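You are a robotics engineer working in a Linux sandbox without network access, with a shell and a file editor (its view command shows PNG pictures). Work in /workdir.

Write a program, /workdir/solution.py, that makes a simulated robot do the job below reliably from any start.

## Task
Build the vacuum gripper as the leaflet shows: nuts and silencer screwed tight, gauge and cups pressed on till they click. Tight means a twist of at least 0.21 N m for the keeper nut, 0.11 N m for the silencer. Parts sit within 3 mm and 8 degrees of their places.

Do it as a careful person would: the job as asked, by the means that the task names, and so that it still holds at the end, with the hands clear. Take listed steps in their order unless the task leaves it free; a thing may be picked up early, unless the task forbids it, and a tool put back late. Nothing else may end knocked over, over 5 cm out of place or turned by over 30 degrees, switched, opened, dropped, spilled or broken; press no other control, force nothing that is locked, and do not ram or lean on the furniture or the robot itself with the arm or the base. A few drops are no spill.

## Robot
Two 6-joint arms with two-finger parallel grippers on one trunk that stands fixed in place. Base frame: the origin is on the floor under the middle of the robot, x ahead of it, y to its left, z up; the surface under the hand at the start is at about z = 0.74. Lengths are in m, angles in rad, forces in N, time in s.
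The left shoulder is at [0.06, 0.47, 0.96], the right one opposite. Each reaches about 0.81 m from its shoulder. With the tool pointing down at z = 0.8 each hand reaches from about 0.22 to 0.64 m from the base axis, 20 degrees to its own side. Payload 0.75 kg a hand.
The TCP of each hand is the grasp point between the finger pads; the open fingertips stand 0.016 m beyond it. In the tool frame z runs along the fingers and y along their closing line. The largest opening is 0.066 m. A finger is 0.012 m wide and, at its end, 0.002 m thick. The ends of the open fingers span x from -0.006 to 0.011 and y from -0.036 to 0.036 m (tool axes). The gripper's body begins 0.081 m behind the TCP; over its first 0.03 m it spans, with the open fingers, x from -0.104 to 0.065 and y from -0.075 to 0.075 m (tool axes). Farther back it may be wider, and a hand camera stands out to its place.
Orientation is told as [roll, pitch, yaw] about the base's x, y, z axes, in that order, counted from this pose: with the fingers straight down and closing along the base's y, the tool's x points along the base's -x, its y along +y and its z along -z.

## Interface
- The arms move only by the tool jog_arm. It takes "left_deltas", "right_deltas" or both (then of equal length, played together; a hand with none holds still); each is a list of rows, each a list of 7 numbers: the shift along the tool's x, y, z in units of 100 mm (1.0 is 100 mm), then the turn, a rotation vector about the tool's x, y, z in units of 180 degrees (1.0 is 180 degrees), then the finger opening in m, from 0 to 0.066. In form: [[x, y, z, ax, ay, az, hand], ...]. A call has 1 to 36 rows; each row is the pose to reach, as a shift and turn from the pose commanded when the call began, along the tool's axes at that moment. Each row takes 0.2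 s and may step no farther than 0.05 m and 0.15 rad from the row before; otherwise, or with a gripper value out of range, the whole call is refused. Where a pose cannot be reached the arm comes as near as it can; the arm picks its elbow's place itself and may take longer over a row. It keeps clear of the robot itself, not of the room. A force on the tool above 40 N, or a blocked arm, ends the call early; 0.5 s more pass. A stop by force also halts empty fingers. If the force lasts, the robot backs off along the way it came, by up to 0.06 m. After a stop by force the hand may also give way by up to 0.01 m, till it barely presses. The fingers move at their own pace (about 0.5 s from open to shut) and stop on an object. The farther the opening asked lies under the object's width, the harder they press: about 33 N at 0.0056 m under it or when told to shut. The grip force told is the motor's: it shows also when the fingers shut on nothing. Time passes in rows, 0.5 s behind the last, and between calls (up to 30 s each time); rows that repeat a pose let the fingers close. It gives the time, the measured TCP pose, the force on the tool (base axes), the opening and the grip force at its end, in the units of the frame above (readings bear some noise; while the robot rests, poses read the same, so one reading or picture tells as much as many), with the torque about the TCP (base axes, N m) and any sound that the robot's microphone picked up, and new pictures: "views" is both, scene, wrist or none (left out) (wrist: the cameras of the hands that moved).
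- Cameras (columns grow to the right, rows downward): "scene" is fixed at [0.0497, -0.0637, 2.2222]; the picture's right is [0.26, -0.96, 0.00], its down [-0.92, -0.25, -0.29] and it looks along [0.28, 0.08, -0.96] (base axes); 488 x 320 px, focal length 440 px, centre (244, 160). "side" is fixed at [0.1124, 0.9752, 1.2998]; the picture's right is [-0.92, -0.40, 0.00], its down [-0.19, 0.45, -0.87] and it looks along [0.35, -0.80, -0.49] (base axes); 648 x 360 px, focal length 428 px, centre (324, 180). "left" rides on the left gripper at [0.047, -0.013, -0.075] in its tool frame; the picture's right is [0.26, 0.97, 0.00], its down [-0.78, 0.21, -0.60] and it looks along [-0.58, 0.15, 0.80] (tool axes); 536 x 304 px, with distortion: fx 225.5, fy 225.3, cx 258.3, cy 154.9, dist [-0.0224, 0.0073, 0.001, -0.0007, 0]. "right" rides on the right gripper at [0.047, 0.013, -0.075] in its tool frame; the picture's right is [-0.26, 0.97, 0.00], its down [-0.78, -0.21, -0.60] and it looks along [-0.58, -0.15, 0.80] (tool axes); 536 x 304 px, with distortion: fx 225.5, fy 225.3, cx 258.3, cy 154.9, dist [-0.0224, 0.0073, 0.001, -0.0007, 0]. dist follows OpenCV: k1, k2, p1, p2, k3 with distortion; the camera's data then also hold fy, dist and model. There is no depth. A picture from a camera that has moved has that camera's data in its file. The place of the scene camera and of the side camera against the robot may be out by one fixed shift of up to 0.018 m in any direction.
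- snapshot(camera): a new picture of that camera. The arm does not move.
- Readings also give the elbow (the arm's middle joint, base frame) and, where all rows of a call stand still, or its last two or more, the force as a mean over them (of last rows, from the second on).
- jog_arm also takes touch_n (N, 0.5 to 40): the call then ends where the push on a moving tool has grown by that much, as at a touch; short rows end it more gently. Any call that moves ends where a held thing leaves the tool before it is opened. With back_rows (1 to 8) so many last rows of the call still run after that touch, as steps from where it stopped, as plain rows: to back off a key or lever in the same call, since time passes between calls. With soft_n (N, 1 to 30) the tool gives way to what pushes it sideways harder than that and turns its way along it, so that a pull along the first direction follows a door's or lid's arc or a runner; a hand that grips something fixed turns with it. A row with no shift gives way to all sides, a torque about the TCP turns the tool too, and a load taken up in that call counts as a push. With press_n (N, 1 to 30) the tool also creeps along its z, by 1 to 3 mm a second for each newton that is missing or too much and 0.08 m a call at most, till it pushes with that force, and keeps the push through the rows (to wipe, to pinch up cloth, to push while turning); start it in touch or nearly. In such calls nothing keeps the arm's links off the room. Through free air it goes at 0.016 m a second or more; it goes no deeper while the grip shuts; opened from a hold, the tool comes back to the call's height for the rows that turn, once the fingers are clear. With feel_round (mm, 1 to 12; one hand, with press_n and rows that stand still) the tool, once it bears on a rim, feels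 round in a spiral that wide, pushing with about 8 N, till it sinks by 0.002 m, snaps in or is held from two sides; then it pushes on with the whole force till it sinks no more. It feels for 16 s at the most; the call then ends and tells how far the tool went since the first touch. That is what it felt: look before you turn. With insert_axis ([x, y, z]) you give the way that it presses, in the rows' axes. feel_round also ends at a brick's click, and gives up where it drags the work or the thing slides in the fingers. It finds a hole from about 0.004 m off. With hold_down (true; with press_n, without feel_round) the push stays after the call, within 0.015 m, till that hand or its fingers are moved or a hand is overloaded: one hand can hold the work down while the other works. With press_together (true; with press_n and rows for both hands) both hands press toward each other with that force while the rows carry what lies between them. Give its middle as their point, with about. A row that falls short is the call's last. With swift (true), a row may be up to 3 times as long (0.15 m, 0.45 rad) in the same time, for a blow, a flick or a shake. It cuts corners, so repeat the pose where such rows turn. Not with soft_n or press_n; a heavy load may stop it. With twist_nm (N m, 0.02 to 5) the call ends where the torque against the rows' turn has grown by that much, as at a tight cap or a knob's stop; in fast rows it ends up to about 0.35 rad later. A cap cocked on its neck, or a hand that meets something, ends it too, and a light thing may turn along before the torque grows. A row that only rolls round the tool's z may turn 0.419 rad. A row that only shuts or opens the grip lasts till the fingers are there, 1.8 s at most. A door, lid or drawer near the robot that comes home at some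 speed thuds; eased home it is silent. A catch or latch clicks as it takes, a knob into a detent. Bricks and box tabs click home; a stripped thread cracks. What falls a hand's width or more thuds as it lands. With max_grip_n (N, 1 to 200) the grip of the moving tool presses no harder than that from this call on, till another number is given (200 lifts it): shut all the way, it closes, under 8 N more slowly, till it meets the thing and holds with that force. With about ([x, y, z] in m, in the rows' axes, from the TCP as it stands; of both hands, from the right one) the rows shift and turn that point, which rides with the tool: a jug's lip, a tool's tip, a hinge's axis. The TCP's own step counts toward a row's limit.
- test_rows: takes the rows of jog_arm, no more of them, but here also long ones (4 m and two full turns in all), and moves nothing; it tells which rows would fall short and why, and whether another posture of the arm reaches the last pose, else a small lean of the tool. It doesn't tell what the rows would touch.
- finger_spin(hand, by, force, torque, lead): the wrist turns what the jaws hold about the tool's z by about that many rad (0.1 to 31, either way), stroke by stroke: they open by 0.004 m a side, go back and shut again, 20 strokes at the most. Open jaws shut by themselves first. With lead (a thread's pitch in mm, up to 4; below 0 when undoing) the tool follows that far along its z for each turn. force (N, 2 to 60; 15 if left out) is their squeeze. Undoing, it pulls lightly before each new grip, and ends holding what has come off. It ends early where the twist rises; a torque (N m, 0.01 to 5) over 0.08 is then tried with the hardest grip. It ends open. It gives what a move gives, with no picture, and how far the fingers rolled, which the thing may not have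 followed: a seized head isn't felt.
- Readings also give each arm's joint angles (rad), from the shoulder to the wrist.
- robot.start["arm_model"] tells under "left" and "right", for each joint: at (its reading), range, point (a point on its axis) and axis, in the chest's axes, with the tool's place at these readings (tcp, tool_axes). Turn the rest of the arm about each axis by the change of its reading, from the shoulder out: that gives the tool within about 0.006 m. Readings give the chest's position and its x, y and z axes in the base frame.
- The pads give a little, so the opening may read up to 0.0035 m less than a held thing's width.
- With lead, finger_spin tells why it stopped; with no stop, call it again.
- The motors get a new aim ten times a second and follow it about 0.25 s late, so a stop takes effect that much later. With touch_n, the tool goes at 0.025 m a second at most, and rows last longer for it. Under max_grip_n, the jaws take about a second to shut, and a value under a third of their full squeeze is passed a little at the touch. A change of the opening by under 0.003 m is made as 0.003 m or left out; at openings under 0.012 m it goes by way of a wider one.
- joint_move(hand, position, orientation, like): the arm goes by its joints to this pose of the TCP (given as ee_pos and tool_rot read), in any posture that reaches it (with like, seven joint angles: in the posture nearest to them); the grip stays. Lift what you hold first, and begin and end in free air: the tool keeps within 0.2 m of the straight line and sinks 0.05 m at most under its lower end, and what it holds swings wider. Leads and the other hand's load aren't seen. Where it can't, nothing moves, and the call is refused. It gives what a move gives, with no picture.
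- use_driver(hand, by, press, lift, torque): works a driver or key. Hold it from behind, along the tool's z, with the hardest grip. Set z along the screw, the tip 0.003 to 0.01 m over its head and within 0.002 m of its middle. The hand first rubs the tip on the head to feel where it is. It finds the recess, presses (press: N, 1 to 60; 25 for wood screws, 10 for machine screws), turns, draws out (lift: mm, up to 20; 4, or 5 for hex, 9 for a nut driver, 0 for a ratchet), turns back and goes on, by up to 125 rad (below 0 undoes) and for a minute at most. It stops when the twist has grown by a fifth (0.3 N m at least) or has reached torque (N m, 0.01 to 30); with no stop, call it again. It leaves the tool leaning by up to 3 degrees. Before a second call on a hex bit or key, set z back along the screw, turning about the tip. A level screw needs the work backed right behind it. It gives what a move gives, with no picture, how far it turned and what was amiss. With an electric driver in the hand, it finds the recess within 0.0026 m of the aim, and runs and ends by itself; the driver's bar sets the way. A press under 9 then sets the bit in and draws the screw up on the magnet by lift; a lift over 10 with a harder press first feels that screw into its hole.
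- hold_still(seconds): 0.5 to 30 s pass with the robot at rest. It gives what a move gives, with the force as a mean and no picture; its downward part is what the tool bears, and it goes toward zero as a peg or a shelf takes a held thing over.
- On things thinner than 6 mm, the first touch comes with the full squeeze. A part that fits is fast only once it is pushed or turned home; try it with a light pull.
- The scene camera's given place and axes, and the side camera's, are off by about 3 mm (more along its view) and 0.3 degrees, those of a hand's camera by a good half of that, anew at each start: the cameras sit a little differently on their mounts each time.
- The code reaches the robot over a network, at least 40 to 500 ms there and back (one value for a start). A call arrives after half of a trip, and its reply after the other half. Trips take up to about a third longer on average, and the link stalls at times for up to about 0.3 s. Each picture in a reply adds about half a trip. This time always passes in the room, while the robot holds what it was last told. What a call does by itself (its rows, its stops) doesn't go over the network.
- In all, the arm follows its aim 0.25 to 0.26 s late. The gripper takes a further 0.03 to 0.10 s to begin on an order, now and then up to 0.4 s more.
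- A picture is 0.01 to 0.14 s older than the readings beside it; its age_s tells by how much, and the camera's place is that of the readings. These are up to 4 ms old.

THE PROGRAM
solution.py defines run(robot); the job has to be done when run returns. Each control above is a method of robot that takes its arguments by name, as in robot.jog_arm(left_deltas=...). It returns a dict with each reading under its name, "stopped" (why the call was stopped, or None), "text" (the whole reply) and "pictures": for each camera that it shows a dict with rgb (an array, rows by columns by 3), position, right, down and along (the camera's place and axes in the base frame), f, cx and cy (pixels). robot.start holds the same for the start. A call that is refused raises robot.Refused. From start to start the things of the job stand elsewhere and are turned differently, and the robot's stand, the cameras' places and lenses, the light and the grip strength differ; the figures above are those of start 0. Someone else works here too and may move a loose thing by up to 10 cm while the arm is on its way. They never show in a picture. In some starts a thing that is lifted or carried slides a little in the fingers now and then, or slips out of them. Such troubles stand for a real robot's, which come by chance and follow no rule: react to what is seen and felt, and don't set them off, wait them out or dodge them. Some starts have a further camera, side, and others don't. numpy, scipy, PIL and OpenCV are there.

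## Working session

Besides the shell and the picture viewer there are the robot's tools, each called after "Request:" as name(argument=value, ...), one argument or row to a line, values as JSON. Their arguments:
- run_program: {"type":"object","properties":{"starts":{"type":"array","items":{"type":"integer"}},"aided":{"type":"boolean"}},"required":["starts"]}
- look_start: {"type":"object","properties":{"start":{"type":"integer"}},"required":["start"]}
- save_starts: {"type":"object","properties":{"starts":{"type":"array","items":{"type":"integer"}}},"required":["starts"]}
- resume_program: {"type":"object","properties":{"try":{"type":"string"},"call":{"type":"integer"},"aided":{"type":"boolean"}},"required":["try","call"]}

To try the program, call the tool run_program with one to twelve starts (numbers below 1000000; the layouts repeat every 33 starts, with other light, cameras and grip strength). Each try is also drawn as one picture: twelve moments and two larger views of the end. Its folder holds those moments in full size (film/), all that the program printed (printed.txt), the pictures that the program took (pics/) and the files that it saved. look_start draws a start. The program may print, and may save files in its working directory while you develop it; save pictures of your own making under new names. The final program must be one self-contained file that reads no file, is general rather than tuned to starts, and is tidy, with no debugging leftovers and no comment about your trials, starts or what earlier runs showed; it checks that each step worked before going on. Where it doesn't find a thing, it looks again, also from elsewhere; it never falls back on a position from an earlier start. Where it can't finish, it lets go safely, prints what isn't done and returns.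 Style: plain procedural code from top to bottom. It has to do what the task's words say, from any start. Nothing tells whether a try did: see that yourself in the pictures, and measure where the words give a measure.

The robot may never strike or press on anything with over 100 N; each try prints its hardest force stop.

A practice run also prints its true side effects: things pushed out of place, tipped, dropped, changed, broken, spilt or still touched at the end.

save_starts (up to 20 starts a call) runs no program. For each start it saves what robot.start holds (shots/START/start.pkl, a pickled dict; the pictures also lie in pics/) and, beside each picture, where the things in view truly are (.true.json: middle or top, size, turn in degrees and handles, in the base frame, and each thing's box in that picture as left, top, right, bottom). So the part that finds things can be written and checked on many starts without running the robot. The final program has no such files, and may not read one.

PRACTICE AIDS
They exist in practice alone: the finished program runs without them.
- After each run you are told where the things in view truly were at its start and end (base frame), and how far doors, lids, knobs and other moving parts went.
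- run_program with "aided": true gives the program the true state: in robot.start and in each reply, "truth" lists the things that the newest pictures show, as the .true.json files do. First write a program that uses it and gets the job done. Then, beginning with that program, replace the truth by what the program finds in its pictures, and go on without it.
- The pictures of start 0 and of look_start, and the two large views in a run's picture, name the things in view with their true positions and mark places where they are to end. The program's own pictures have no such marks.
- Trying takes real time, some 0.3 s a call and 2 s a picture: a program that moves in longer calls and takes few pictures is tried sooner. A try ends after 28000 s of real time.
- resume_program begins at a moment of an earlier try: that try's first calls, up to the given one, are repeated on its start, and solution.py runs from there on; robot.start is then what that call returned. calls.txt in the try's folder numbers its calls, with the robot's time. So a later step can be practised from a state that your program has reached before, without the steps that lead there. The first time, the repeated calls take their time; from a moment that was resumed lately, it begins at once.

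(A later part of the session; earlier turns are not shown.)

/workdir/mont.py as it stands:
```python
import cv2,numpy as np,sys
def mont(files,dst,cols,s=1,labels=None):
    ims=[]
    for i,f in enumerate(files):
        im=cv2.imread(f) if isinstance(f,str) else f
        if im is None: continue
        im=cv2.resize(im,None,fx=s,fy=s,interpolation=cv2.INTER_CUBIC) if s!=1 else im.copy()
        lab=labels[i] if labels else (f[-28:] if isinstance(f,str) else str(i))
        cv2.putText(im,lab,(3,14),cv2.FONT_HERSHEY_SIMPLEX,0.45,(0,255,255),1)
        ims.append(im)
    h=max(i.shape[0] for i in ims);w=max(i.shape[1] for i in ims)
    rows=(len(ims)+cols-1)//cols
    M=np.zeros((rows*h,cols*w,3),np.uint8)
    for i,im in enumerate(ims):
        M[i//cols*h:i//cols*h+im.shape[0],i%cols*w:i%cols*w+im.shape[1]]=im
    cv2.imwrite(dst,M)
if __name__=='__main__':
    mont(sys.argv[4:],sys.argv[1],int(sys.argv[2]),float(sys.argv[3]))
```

Request:
run_program(
  starts=[0,4,12],
  aided=true,
)

```text
start 0: the program ran to its end; ended at 180 s after 109 calls; force stops 0; side effects: none; picture: runs/012_start0/film.png
truly, at the start (base frame, m): bronze filter middle [0.628, 0.326, 0.755], turned 137.0 degrees; cup stem middle [0.276, 0.515, 0.765], turned -95.0 degrees; bronze filter middle [0.464, 0.302, 0.755], turned -126.0 degrees; cup stem middle [0.57, 0.592, 0.765], turned 141.0 degrees; bronze filter middle [0.332, 0.14, 0.755], turned -10.0 degrees; cup stem middle [0.392, 0.415, 0.765], turned -36.0 degrees; bronze filter middle [0.456, 0.509, 0.755], turned -3.0 degrees; cup stem middle [0.319, 0.08, 0.765], turned 104.0 degrees; keeper bar middle [0.418, -0.158, 0.745], turned 83.0 degrees; keeper bar middle [0.315, -0.249, 0.745],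 turned 85.0 degrees; ejector cartridge middle [0.497, 0.405, 0.756], turned 8.0 degrees; bellows cup middle [0.6, 0.092, 0.758], turned -62.0 degrees; bellows cup middle [0.667, -0.318, 0.758], turned 82.0 degrees; bellows cup middle [0.38, -0.397, 0.758], turned 1.0 degrees; bellows cup middle [0.527, -0.261, 0.758], turned -42.0 degrees; keeper nut middle [0.508, -0.102, 0.75], turned 4.0 degrees
truly, at the end (base frame, m): bronze filter middle [0.628, 0.326, 0.755], turned 137.0 degrees; cup stem middle [0.276, 0.515, 0.765], turned -95.0 degrees; bronze filter middle [0.445, 0.17, 0.793], turned -92.0 degrees; cup stem middle [0.57, 0.592, 0.765], turned 141.0 degrees; bronze filter middle [0.332, 0.14, 0.755], turned -10.0 degrees; cup stem middle [0.392, 0.415, 0.765], turned -36.0 degrees; bronze filter middle [0.525, 0.17, 0.792], turned -42.0 degrees; cup stem middle [0.319, 0.08, 0.765], turned 104.0 degrees; keeper bar middle [0.418, -0.158, 0.745], turned 83.0 degrees; keeper bar middle [0.315, -0.249, 0.745], turned 85.0 degrees; ejector cartridge middle [0.485, -0.018, 0.803], turned -124.0 degrees; bellows cup middle [0.6, 0.092, 0.758], turned -62.0 degrees; bellows cup middle [0.667, -0.318, 0.758], turned 82.0 degrees; bellows cup middle [0.38, -0.397, 0.758], turned 1.0 degrees; bellows cup middle [0.527, -0.261, 0.758], turned -42.0 degrees; keeper nut middle [0.508, -0.102, 0.75], turned 4.0 degrees

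start 4: the program ran to its end; ended at 158 s after 105 calls; force stops 0; side effects: none; picture: runs/012_start4/film.png
truly, at the start (base frame, m): bronze filter middle [0.374, 0.07, 0.755], turned 49.0 degrees; cup stem middle [0.45, 0.368, 0.765], turned -172.0 degrees; bronze filter middle [0.486, 0.223, 0.755], turned -84.0 degrees; cup stem middle [0.51, 0.449, 0.765], turned -121.0 degrees; bronze filter middle [0.331, 0.186, 0.755], turned 26.0 degrees; cup stem middle [0.609, -0.005, 0.765], turned 114.0 degrees; bronze filter middle [0.282, 0.147, 0.755], turned 94.0 degrees; cup stem middle [0.293, 0.075, 0.765], turned -118.0 degrees; keeper bar middle [0.435, -0.431, 0.745], turned 116.0 degrees; keeper bar middle [0.339, -0.349, 0.745], turned 94.0 degrees; ejector cartridge middle [0.413, 0.233, 0.756], turned -60.0 degrees; bellows cup middle [0.494, -0.271, 0.758], turned 166.0 degrees; bellows cup middle [0.667, -0.378, 0.758], turned 129.0 degrees; bellows cup middle [0.603, -0.095, 0.758], turned 57.0 degrees; bellows cup middle [0.304, -0.101, 0.758], turned 1.0 degrees; keeper nut middle [0.587, -0.309, 0.75], turned 5.0 degrees
truly, at the end (base frame, m): bronze filter middle [0.374, 0.07, 0.755], turned 49.0 degrees; cup stem middle [0.45, 0.368, 0.765], turned -172.0 degrees; bronze filter middle [0.526, 0.069, 0.799], turned -141.0 degrees; cup stem middle [0.51, 0.449, 0.765], turned -121.0 degrees; bronze filter middle [0.445, 0.07, 0.796], turned 27.0 degrees; cup stem middle [0.609, -0.005, 0.765], turned 114.0 degrees; bronze filter middle [0.282, 0.147, 0.755], turned 94.0 degrees; cup stem middle [0.293, 0.075, 0.765], turned -118.0 degrees; keeper bar middle [0.435, -0.431, 0.745], turned 116.0 degrees; keeper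 bar middle [0.339, -0.349, 0.745], turned 94.0 degrees; ejector cartridge middle [0.485, -0.119, 0.806], turned 39.0 degrees; bellows cup middle [0.494, -0.271, 0.758], turned 166.0 degrees; bellows cup middle [0.667, -0.378, 0.758], turned 129.0 degrees; bellows cup middle [0.603, -0.095, 0.758], turned 57.0 degrees; bellows cup middle [0.304, -0.101, 0.758], turned 1.0 degrees; keeper nut middle [0.587, -0.309, 0.75], turned 5.0 degrees

start 12: the program ran to its end; ended at 176 s after 110 calls; force stops 0; side effects: none; picture: runs/012_start12/film.png
truly, at the start (base frame, m): bronze filter middle [0.505, 0.286, 0.755], turned -66.0 degrees; cup stem middle [0.285, 0.245, 0.765], turned -120.0 degrees; bronze filter middle [0.461, 0.391, 0.759], turned 18.0 degrees; cup stem middle [0.495, 0.019, 0.765], turned -77.0 degrees; bronze filter middle [0.524, 0.107, 0.755], turned -83.0 degrees; cup stem middle [0.196, 0.121, 0.765], turned 62.0 degrees; bronze filter middle [0.546, 0.498, 0.755], turned -67.0 degrees; cup stem middle [0.599, 0.266, 0.765], turned 73.0 degrees; keeper bar middle [0.368, -0.307, 0.745], turned 75.0 degrees; keeper bar middle [0.218, -0.239, 0.745], turned -99.0 degrees; ejector cartridge middle [0.194, 0.185, 0.756], turned -25.0 degrees; bellows cup middle [0.535, -0.395, 0.758], turned 112.0 degrees; bellows cup middle [0.451, -0.274, 0.758], turned -175.0 degrees; bellows cup middle [0.22, -0.032, 0.758], turned 87.0 degrees; bellows cup middle [0.446, -0.524, 0.758], turned -9.0 degrees; keeper nut middle [0.512, -0.098, 0.75], turned 174.0 degrees
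truly, at the end (base frame, m): bronze filter middle [0.505, 0.286, 0.755], turned -66.0 degrees; cup stem middle [0.285, 0.245, 0.765], turned -120.0 degrees; bronze filter middle [0.461, 0.391, 0.759], turned 18.0 degrees; cup stem middle [0.495, 0.019, 0.765], turned -77.0 degrees; bronze filter middle [0.345, 0.07, 0.795], turned -100.0 degrees; cup stem middle [0.196, 0.121, 0.765], turned 62.0 degrees; bronze filter middle [0.425, 0.07, 0.795], turned -119.0 degrees; cup stem middle [0.599, 0.266, 0.765], turned 73.0 degrees; keeper bar middle [0.368, -0.307, 0.745], turned 75.0 degrees; keeper bar middle [0.218, -0.239, 0.745], turned -99.0 degrees; ejector cartridge middle [0.385, -0.118, 0.805], turned 99.0 degrees; bellows cup middle [0.535, -0.395, 0.758], turned 112.0 degrees; bellows cup middle [0.451, -0.274, 0.758], turned -175.0 degrees; bellows cup middle [0.22, -0.032, 0.758], turned 87.0 degrees; bellows cup middle [0.446, -0.524, 0.758], turned -9.0 degrees; keeper nut middle [0.512, -0.098, 0.75], turned 174.0 degrees
```

```bash
cd /workdir && cut -c1-210 runs/012_start0/notes.txt
```

```text
  43 #19 cal [486.4, 93.1, 787.5] [[-8.0, -2.0, -3.0, 62.0, -18.0, -11.0], [3.0, 4.0, -1.0, -55.0, 19.0, 15.0]]
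  43 #19 SAVED cal
  43 #19 PLAN filter (40, 70) left 0.7 [  5.   6. -33.]
  56 #22 pick filter m0.86 n65 s2.0 miss [5.1, -7.2, -28.4] at [461.0, 502.5, 739.6]
  59 #24 pick filter m0.83 n73 s0.4 miss [0.3, -0.4, -17.3] at [460.6, 502.7, 739.5]
  61 #26 pick filter m0.79 n78 s0.9 miss [-0.2, 0.0, 0.3] at [460.9, 503.1, 740.5]
  64 #27 closed 12.6 32.7 None
  65 #29 held m0.93 n29 s3.8 [-0.7, 0.9, -0.2] [-5.0, -21.0, 0.0] 12.6
  70 #31 hover0 held m0.89 n29 s0.0 [0.1, -0.0, 0.1] plate m0.79 n37 s0.2 miss [-0.3, 2.9, -32.5] tilt [-19.0, 22.0] TRUE [0.524, 0.168] foot 0.811 tilt 1 yaw -42.0
  73 #33 hover1 held m0.93 n30 s0.0 [0.1, -0.0, -0.0] plate m0.84 n34 s0.7 miss [-0.0, -0.1, -16.6] tilt [-17.0, 20.0] TRUE [0.524, 0.171] foot 0.795 tilt 1 yaw -42.0
  75 #35 hover2 held m0.93 n30 s0.0 [0.1, -0.0, -0.1] plate m0.82 n32 s0.6 miss [0.6, -0.6, -12.9] tilt [-17.0, 19.0] TRUE [0.523, 0.171] foot 0.791 tilt 1 yaw -42.0
  77 #37 hover3 held m0.91 n28 s0.0 [0.1, -0.0, -0.1] plate m0.85 n34 s0.4 miss [0.3, 0.1, -13.5] tilt [-13.0, 15.0] TRUE [0.524, 0.171] foot 0.791 tilt 1 yaw -42.0
  79 #38 down 4 3.8 F [-10.0, 6.6, 1.07] M [0.03, 0.13, 0.05] op 12.6  []
  79 #39    held none [0.0, 0.0, 0.0] plate none miss [0.7, 0.1, -9.6] tilt [-9.0, 12.0] TRUE [0.523, 0.171] foot 0.788 tilt 1 yaw -42.0
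  81 #40 down 8 5.9 F [2.97, -1.47, 2.03] M [0.12, 0.28, 0.03] op 12.6  []
  81 #41    held none [0.0, 0.0, 0.0] plate none miss [-0.6, 1.0, -7.5] tilt [-20.0, 19.0] TRUE [0.524, 0.17] foot 0.784 tilt 1 yaw -42.0
  84 #42 down 12 8.9 F [3.08, -1.84, 5.27] M [0.11, 0.22, 0.0] op 12.6  []
  84 #43    held none [0.0, 0.0, 0.0] plate none miss [-1.3, 1.0, -4.6] tilt [-25.0, 20.0] TRUE [0.525, 0.17] foot 0.782 tilt 1 yaw -42.0
  86 #44 down 16 10.0 F [1.25, -0.19, 8.61] M [0.12, 0.34, 0.01] op 12.6  []
  86 #45    held none [0.0, 0.0, 0.0] plate none miss [-1.2, 0.8, -3.5] tilt [-26.0, 21.0] TRUE [0.525, 0.17] foot 0.781 tilt 1 yaw -42.0
  88 #46 down 20 12.1 F [-1.1, 1.19, 11.22] M [0.17, 0.39, 0.04] op 12.6  []
  88 #47    held none [0.0, 0.0, 0.0] plate none miss [-1.8, 0.7, -1.3] tilt [-28.0, 20.0] TRUE [0.525, 0.17] foot 0.779 tilt 1 yaw -42.0
  90 #48 down 24 14.3 F [-2.25, 2.12, 13.39] M [0.22, 0.39, 0.01] op 12.6  []
  90 #49    held none [0.0, 0.0, 0.0] plate none miss [-1.7, 0.7, 0.8] tilt [-28.0, 20.0] TRUE [0.525, 0.17] foot 0.778 tilt 0 yaw -42.0
  94 #52 placed m0.68 n32 s2.2 m0.89 n53 s0.2 [40.1, 70.2, -9.5] [2.0, 6.0] TRUE [0.525, 0.17] foot 0.777 tilt 0 yaw -42.0
  94 #52 PLAN filter (-40, 70) left 0.72 [  0. -73. -38.]
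  99 #54 pick filter m0.79 n56 s2.0 miss [1.4, -7.8, -30.0] at [467.1, 294.9, 739.3]
 102 #56 pick filter m0.79 n67 s0.2 miss [0.1, -0.1, -17.9] at [467.2, 295.2, 739.0]
 105 #58 pick filter m0.75 n73 s0.3 miss [0.6, 1.2, 0.9] at [466.9, 295.0, 739.4]
 107 #60 pick filter m0.76 n74 s0.8 miss [-0.0, -0.5, 0.6] at [467.1, 295.8, 739.6]
 110 #61 closed 12.6 33.0 None
 111 #63 held m0.88 n22 s1.8 [-0.2, 0.6, -0.2] [-2.0, -16.0, -0.0] 12.6
 115 #65 hover0 held m0.85 n21 s0.1 [0.2, -0.1, -0.1] plate m0.86 n84 s1.4 miss [-0.6, 1.6, -30.5] tilt [-18.0, 8.0] TRUE [0.445, 0.169] foot 0.808 tilt 0 yaw -92.0
 118 #67 hover1 held m0.91 n23 s0.0 [0.0, -0.0, 0.0] plate m0.85 n76 s0.2 miss [0.6, -0.3, -18.1] tilt [-18.0, 8.0] TRUE [0.443, 0.171] foot 0.796 tilt 0 yaw -92.0
 120 #69 hover2 held m0.94 n23 s0.0 [-0.0, 0.0, 0.1] plate m0.84 n69 s1.5 miss [-0.1, -0.1, -12.3] tilt [-12.0, 5.0] TRUE [0.444, 0.17] foot 0.79 tilt 0 yaw -92.0
 122 #70 down 4 2.9 F [-6.95, 4.91, 1.54] M [0.13, 0.21, 0.02] op 12.6  []
 122 #71    held none [0.0, 0.0, 0.0] plate m0.80 n60 s1.3 miss [-0.2, -0.4, -9.1] tilt [-9.0, 1.0] TRUE [0.444, 0.171] foot 0.787 tilt 1 yaw -92.0
 124 #72 down 8 6.1 F [2.55, -1.56, 4.21] M [0.13, 0.2, -0.02] op 12.6  []
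 124 #73    held none [0.0, 0.0, 0.0] plate m0.80 n61 s0.5 miss [-0.6, 0.5, -6.1] tilt [-18.0, 7.0] TRUE [0.445, 0.17] foot 0.784 tilt 0 yaw -92.0
 127 #74 down 12 8.5 F [2.77, -1.3, 7.27] M [0.15, 0.26, 0.02] op 12.6  []
 127 #75    held none [0.0, 0.0, 0.0] plate m0.78 n56 s0.8 miss [-1.0, 0.6, -3.6] tilt [-24.0, 10.0] TRUE [0.445, 0.17] foot 0.781 tilt 0 yaw -92.0
 129 #76 down 16 10.0 F [0.42, 0.66, 9.27] M [0.21, 0.3, 0.02] op 12.6  []
 129 #77    held none [0.0, 0.0, 0.0] plate m0.77 n54 s0.5 miss [-1.2, 0.3, -2.0] tilt [-27.0, 10.0] TRUE [0.445, 0.17] foot 0.78 tilt 1 yaw -92.0
 131 #78 down 20 11.5 F [-1.58, 1.87, 12.83] M [0.23, 0.32, 0.0] op 12.6  []
 131 #79    held none [0.0, 0.0, 0.0] plate m0.77 n52 s0.6 miss [-1.3, 0.4, -0.4] tilt [-27.0, 11.0] TRUE [0.445, 0.17] foot 0.778 tilt 0 yaw -92.0
 135 #82 placed m0.77 n96 s2.2 m0.90 n52 s0.1 [-39.9, 70.1, -9.1] [-4.0, -4.0] TRUE [0.445, 0.17] foot 0.778 tilt 0 yaw -92.0
 135 #82 PLAN cartridge (0, -118) left 1.91 [ 30.  82. -49.]
 142 #84 pick cartridge m0.65 n44 s1.2 miss [5.3, -5.9, -28.0] at [501.7, 400.3, 740.0]
 145 #86 pick cartridge m0.75 n84 s1.2 miss [0.5, 0.8, -18.2] at [502.5, 400.2, 741.0]
 148 #88 pick cartridge m0.80 n97 s0.7 miss [-0.5, -0.5, 1.1] at [502.6, 399.4, 741.4]
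 150 #90 pick cartridge m0.82 n100 s1.9 miss [-0.6, 0.9, 0.0] at [502.0, 400.5, 740.7]
 152 #91 closed 16.4 33.0 None
 154 #93 held m0.91 n63 s2.6 [-0.5, 0.8, 0.5] [-2.0, -6.0, 1.0] 16.4
 161 #95 hover0 held m0.85 n59 s0.0 [0.0, -0.0, 0.1] plate m0.74 n130 s1.4 miss [0.5, 1.8, -37.7] tilt [11.0, 15.0] TRUE [0.483, -0.018] foot 0.815 tilt 1 yaw -124.0
 164 #97 hover1 held m0.86 n61 s0.3 [0.1, -0.0, 0.4] plate m0.82 n123 s0.9 miss [-0.5, -0.8, -24.1] tilt [8.0, 16.0] TRUE [0.484, -0.015] foot 0.801 tilt 1 yaw -124.0
 166 #99 hover2 held m0.83 n59 s0.1 [-0.0, 0.1, 0.2] plate m0.80 n119 s0.2 miss [0.3, -0.1, -18.2] tilt [8.0, 15.0] TRUE [0.483, -0.016] foot 0.795 tilt 1 yaw -124.0
 168 #100 down 4 4.6 F [0.65, 0.05, 3.69] M [0.17, 0.17, 0.02] op 16.4  []
 168 #101    held none [0.0, 0.0, 0.0] plate m0.71 n107 s3.1 miss [0.3, 0.1, -14.4] tilt [9.0, 15.0] TRUE [0.483, -0.016] foot 0.792 tilt 1 yaw -124.0
 171 #102 down 8 4.5 F [2.08, -2.0, 3.82] M [0.17, 0.14, 0.01] op 16.4  []
 171 #103    held none [0.0, 0.0, 0.0] plate m0.73 n110 s0.5 miss [-0.5, 0.7, -13.4] tilt [3.0, 20.0] TRUE [0.484, -0.017] foot 0.79 tilt 1 yaw -124.0
 173 #104 down 12 6.1 F [1.85, -1.49, 5.77] M [0.22, 0.17, 0.02] op 16.4  []
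 173 #105    held none [0.0, 0.0, 0.0] plate m0.78 n119 s1.2 miss [-1.0, 1.3, -12.5] tilt [-0.0, 22.0] TRUE [0.484, -0.017] foot 0.789 tilt 1 yaw -124.0
 175 #106 down 16 7.6 F [1.15, 0.46, 7.79] M [0.19, 0.24, 0.04] op 16.4  []
 175 #107    held none [0.0, 0.0, 0.0] plate m0.78 n120 s1.1 miss [-1.3, 1.7, -10.3] tilt [-3.0, 27.0] TRUE [0.485, -0.018] foot 0.787 tilt 1 yaw -124.0
 179 #110 placed m0.76 n122 s3.4 m0.74 n80 s3.8 [0.1, -118.4, -0.0] [18.0, -2.0] TRUE [0.485, -0.018] foot 0.787 tilt 1 yaw -124.0
 179 #110 SAVED end
```

```bash
cd /workdir/runs/012_start0 && python ../../mont.py ../../v/a.png 2 0.75 026_pick.jpg 029_held.jpg 035_hover.jpg 052_placed.jpg 099_hover.jpg 110_placed.jpg; grep -h "down\|PLAN\|placed" ../012_start4/notes.txt | cut -c1-120
```

```text
  40 #19 PLAN filter (40, 70) left 1.05 [ 20.  10. -41.]
  76 #40 down 4 3.0 F [-9.0, 6.79, 0.95] M [0.02, -0.01, 0.03] op 12.6  []
  78 #42 down 8 5.8 F [-9.24, 7.92, 3.43] M [0.11, 0.14, 0.0] op 12.6  []
  80 #44 down 12 6.5 F [1.5, -0.88, 12.21] M [0.34, 0.27, 0.0] op 12.6  []
  82 #46 down 16 6.6 F [-0.42, 0.33, 15.01] M [0.3, 0.27, -0.04] op 12.6  []
  85 #50 placed m0.74 n35 s1.6 m0.85 n61 s2.1 [40.6, 69.6, -3.3] [13.0, 0.0] TRUE [0.526, 0.07] foot 0.783 tilt 1 yaw -1
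  85 #50 PLAN filter (-40, 70) left 0.7 [  5. -46. -47.]
 107 #66 down 4 5.2 F [1.17, -1.52, 2.29] M [0.15, 0.12, -0.03] op 12.6  []
 109 #68 down 8 7.1 F [0.99, -1.26, 6.28] M [0.15, 0.17, 0.0] op 12.6  []
 111 #70 down 12 8.7 F [-1.77, 0.98, 6.46] M [0.19, 0.15, -0.02] op 12.6  []
 113 #72 down 16 9.7 F [-1.31, 0.94, 9.2] M [0.24, 0.18, -0.02] op 12.6  []
 115 #74 down 20 10.8 F [-1.73, 1.77, 11.77] M [0.29, 0.25, 0.04] op 12.6  []
 119 #78 placed m0.80 n109 s0.7 m0.90 n56 s0.6 [-40.0, 70.1, -6.0] [-3.0, 6.0] TRUE [0.445, 0.07] foot 0.781 tilt 1 yaw 
 119 #78 PLAN cartridge (0, -118) left 3.31 [  45. -154.  -55.]
 146 #94 down 4 2.0 F [-5.56, 7.37, 2.16] M [0.16, 0.12, -0.05] op 16.5  []
 148 #96 down 8 6.4 F [-8.45, 11.47, 2.63] M [0.05, 0.05, -0.03] op 16.5  []
 150 #98 down 12 6.2 F [-7.07, 10.61, 4.76] M [0.22, 0.16, -0.02] op 16.5  []
 152 #100 down 16 8.2 F [2.45, -2.24, 10.8] M [0.34, 0.22, 0.01] op 16.5  []
 155 #102 down 20 8.4 F [-2.96, 3.82, 10.61] M [0.36, 0.26, -0.01] op 16.5  []
 158 #106 placed m0.80 n133 s1.3 m0.80 n97 s11.5 [0.9, -119.5, 3.1] [26.0, -29.0] TRUE [0.485, -0.119] foot 0.789 tilt 2
```

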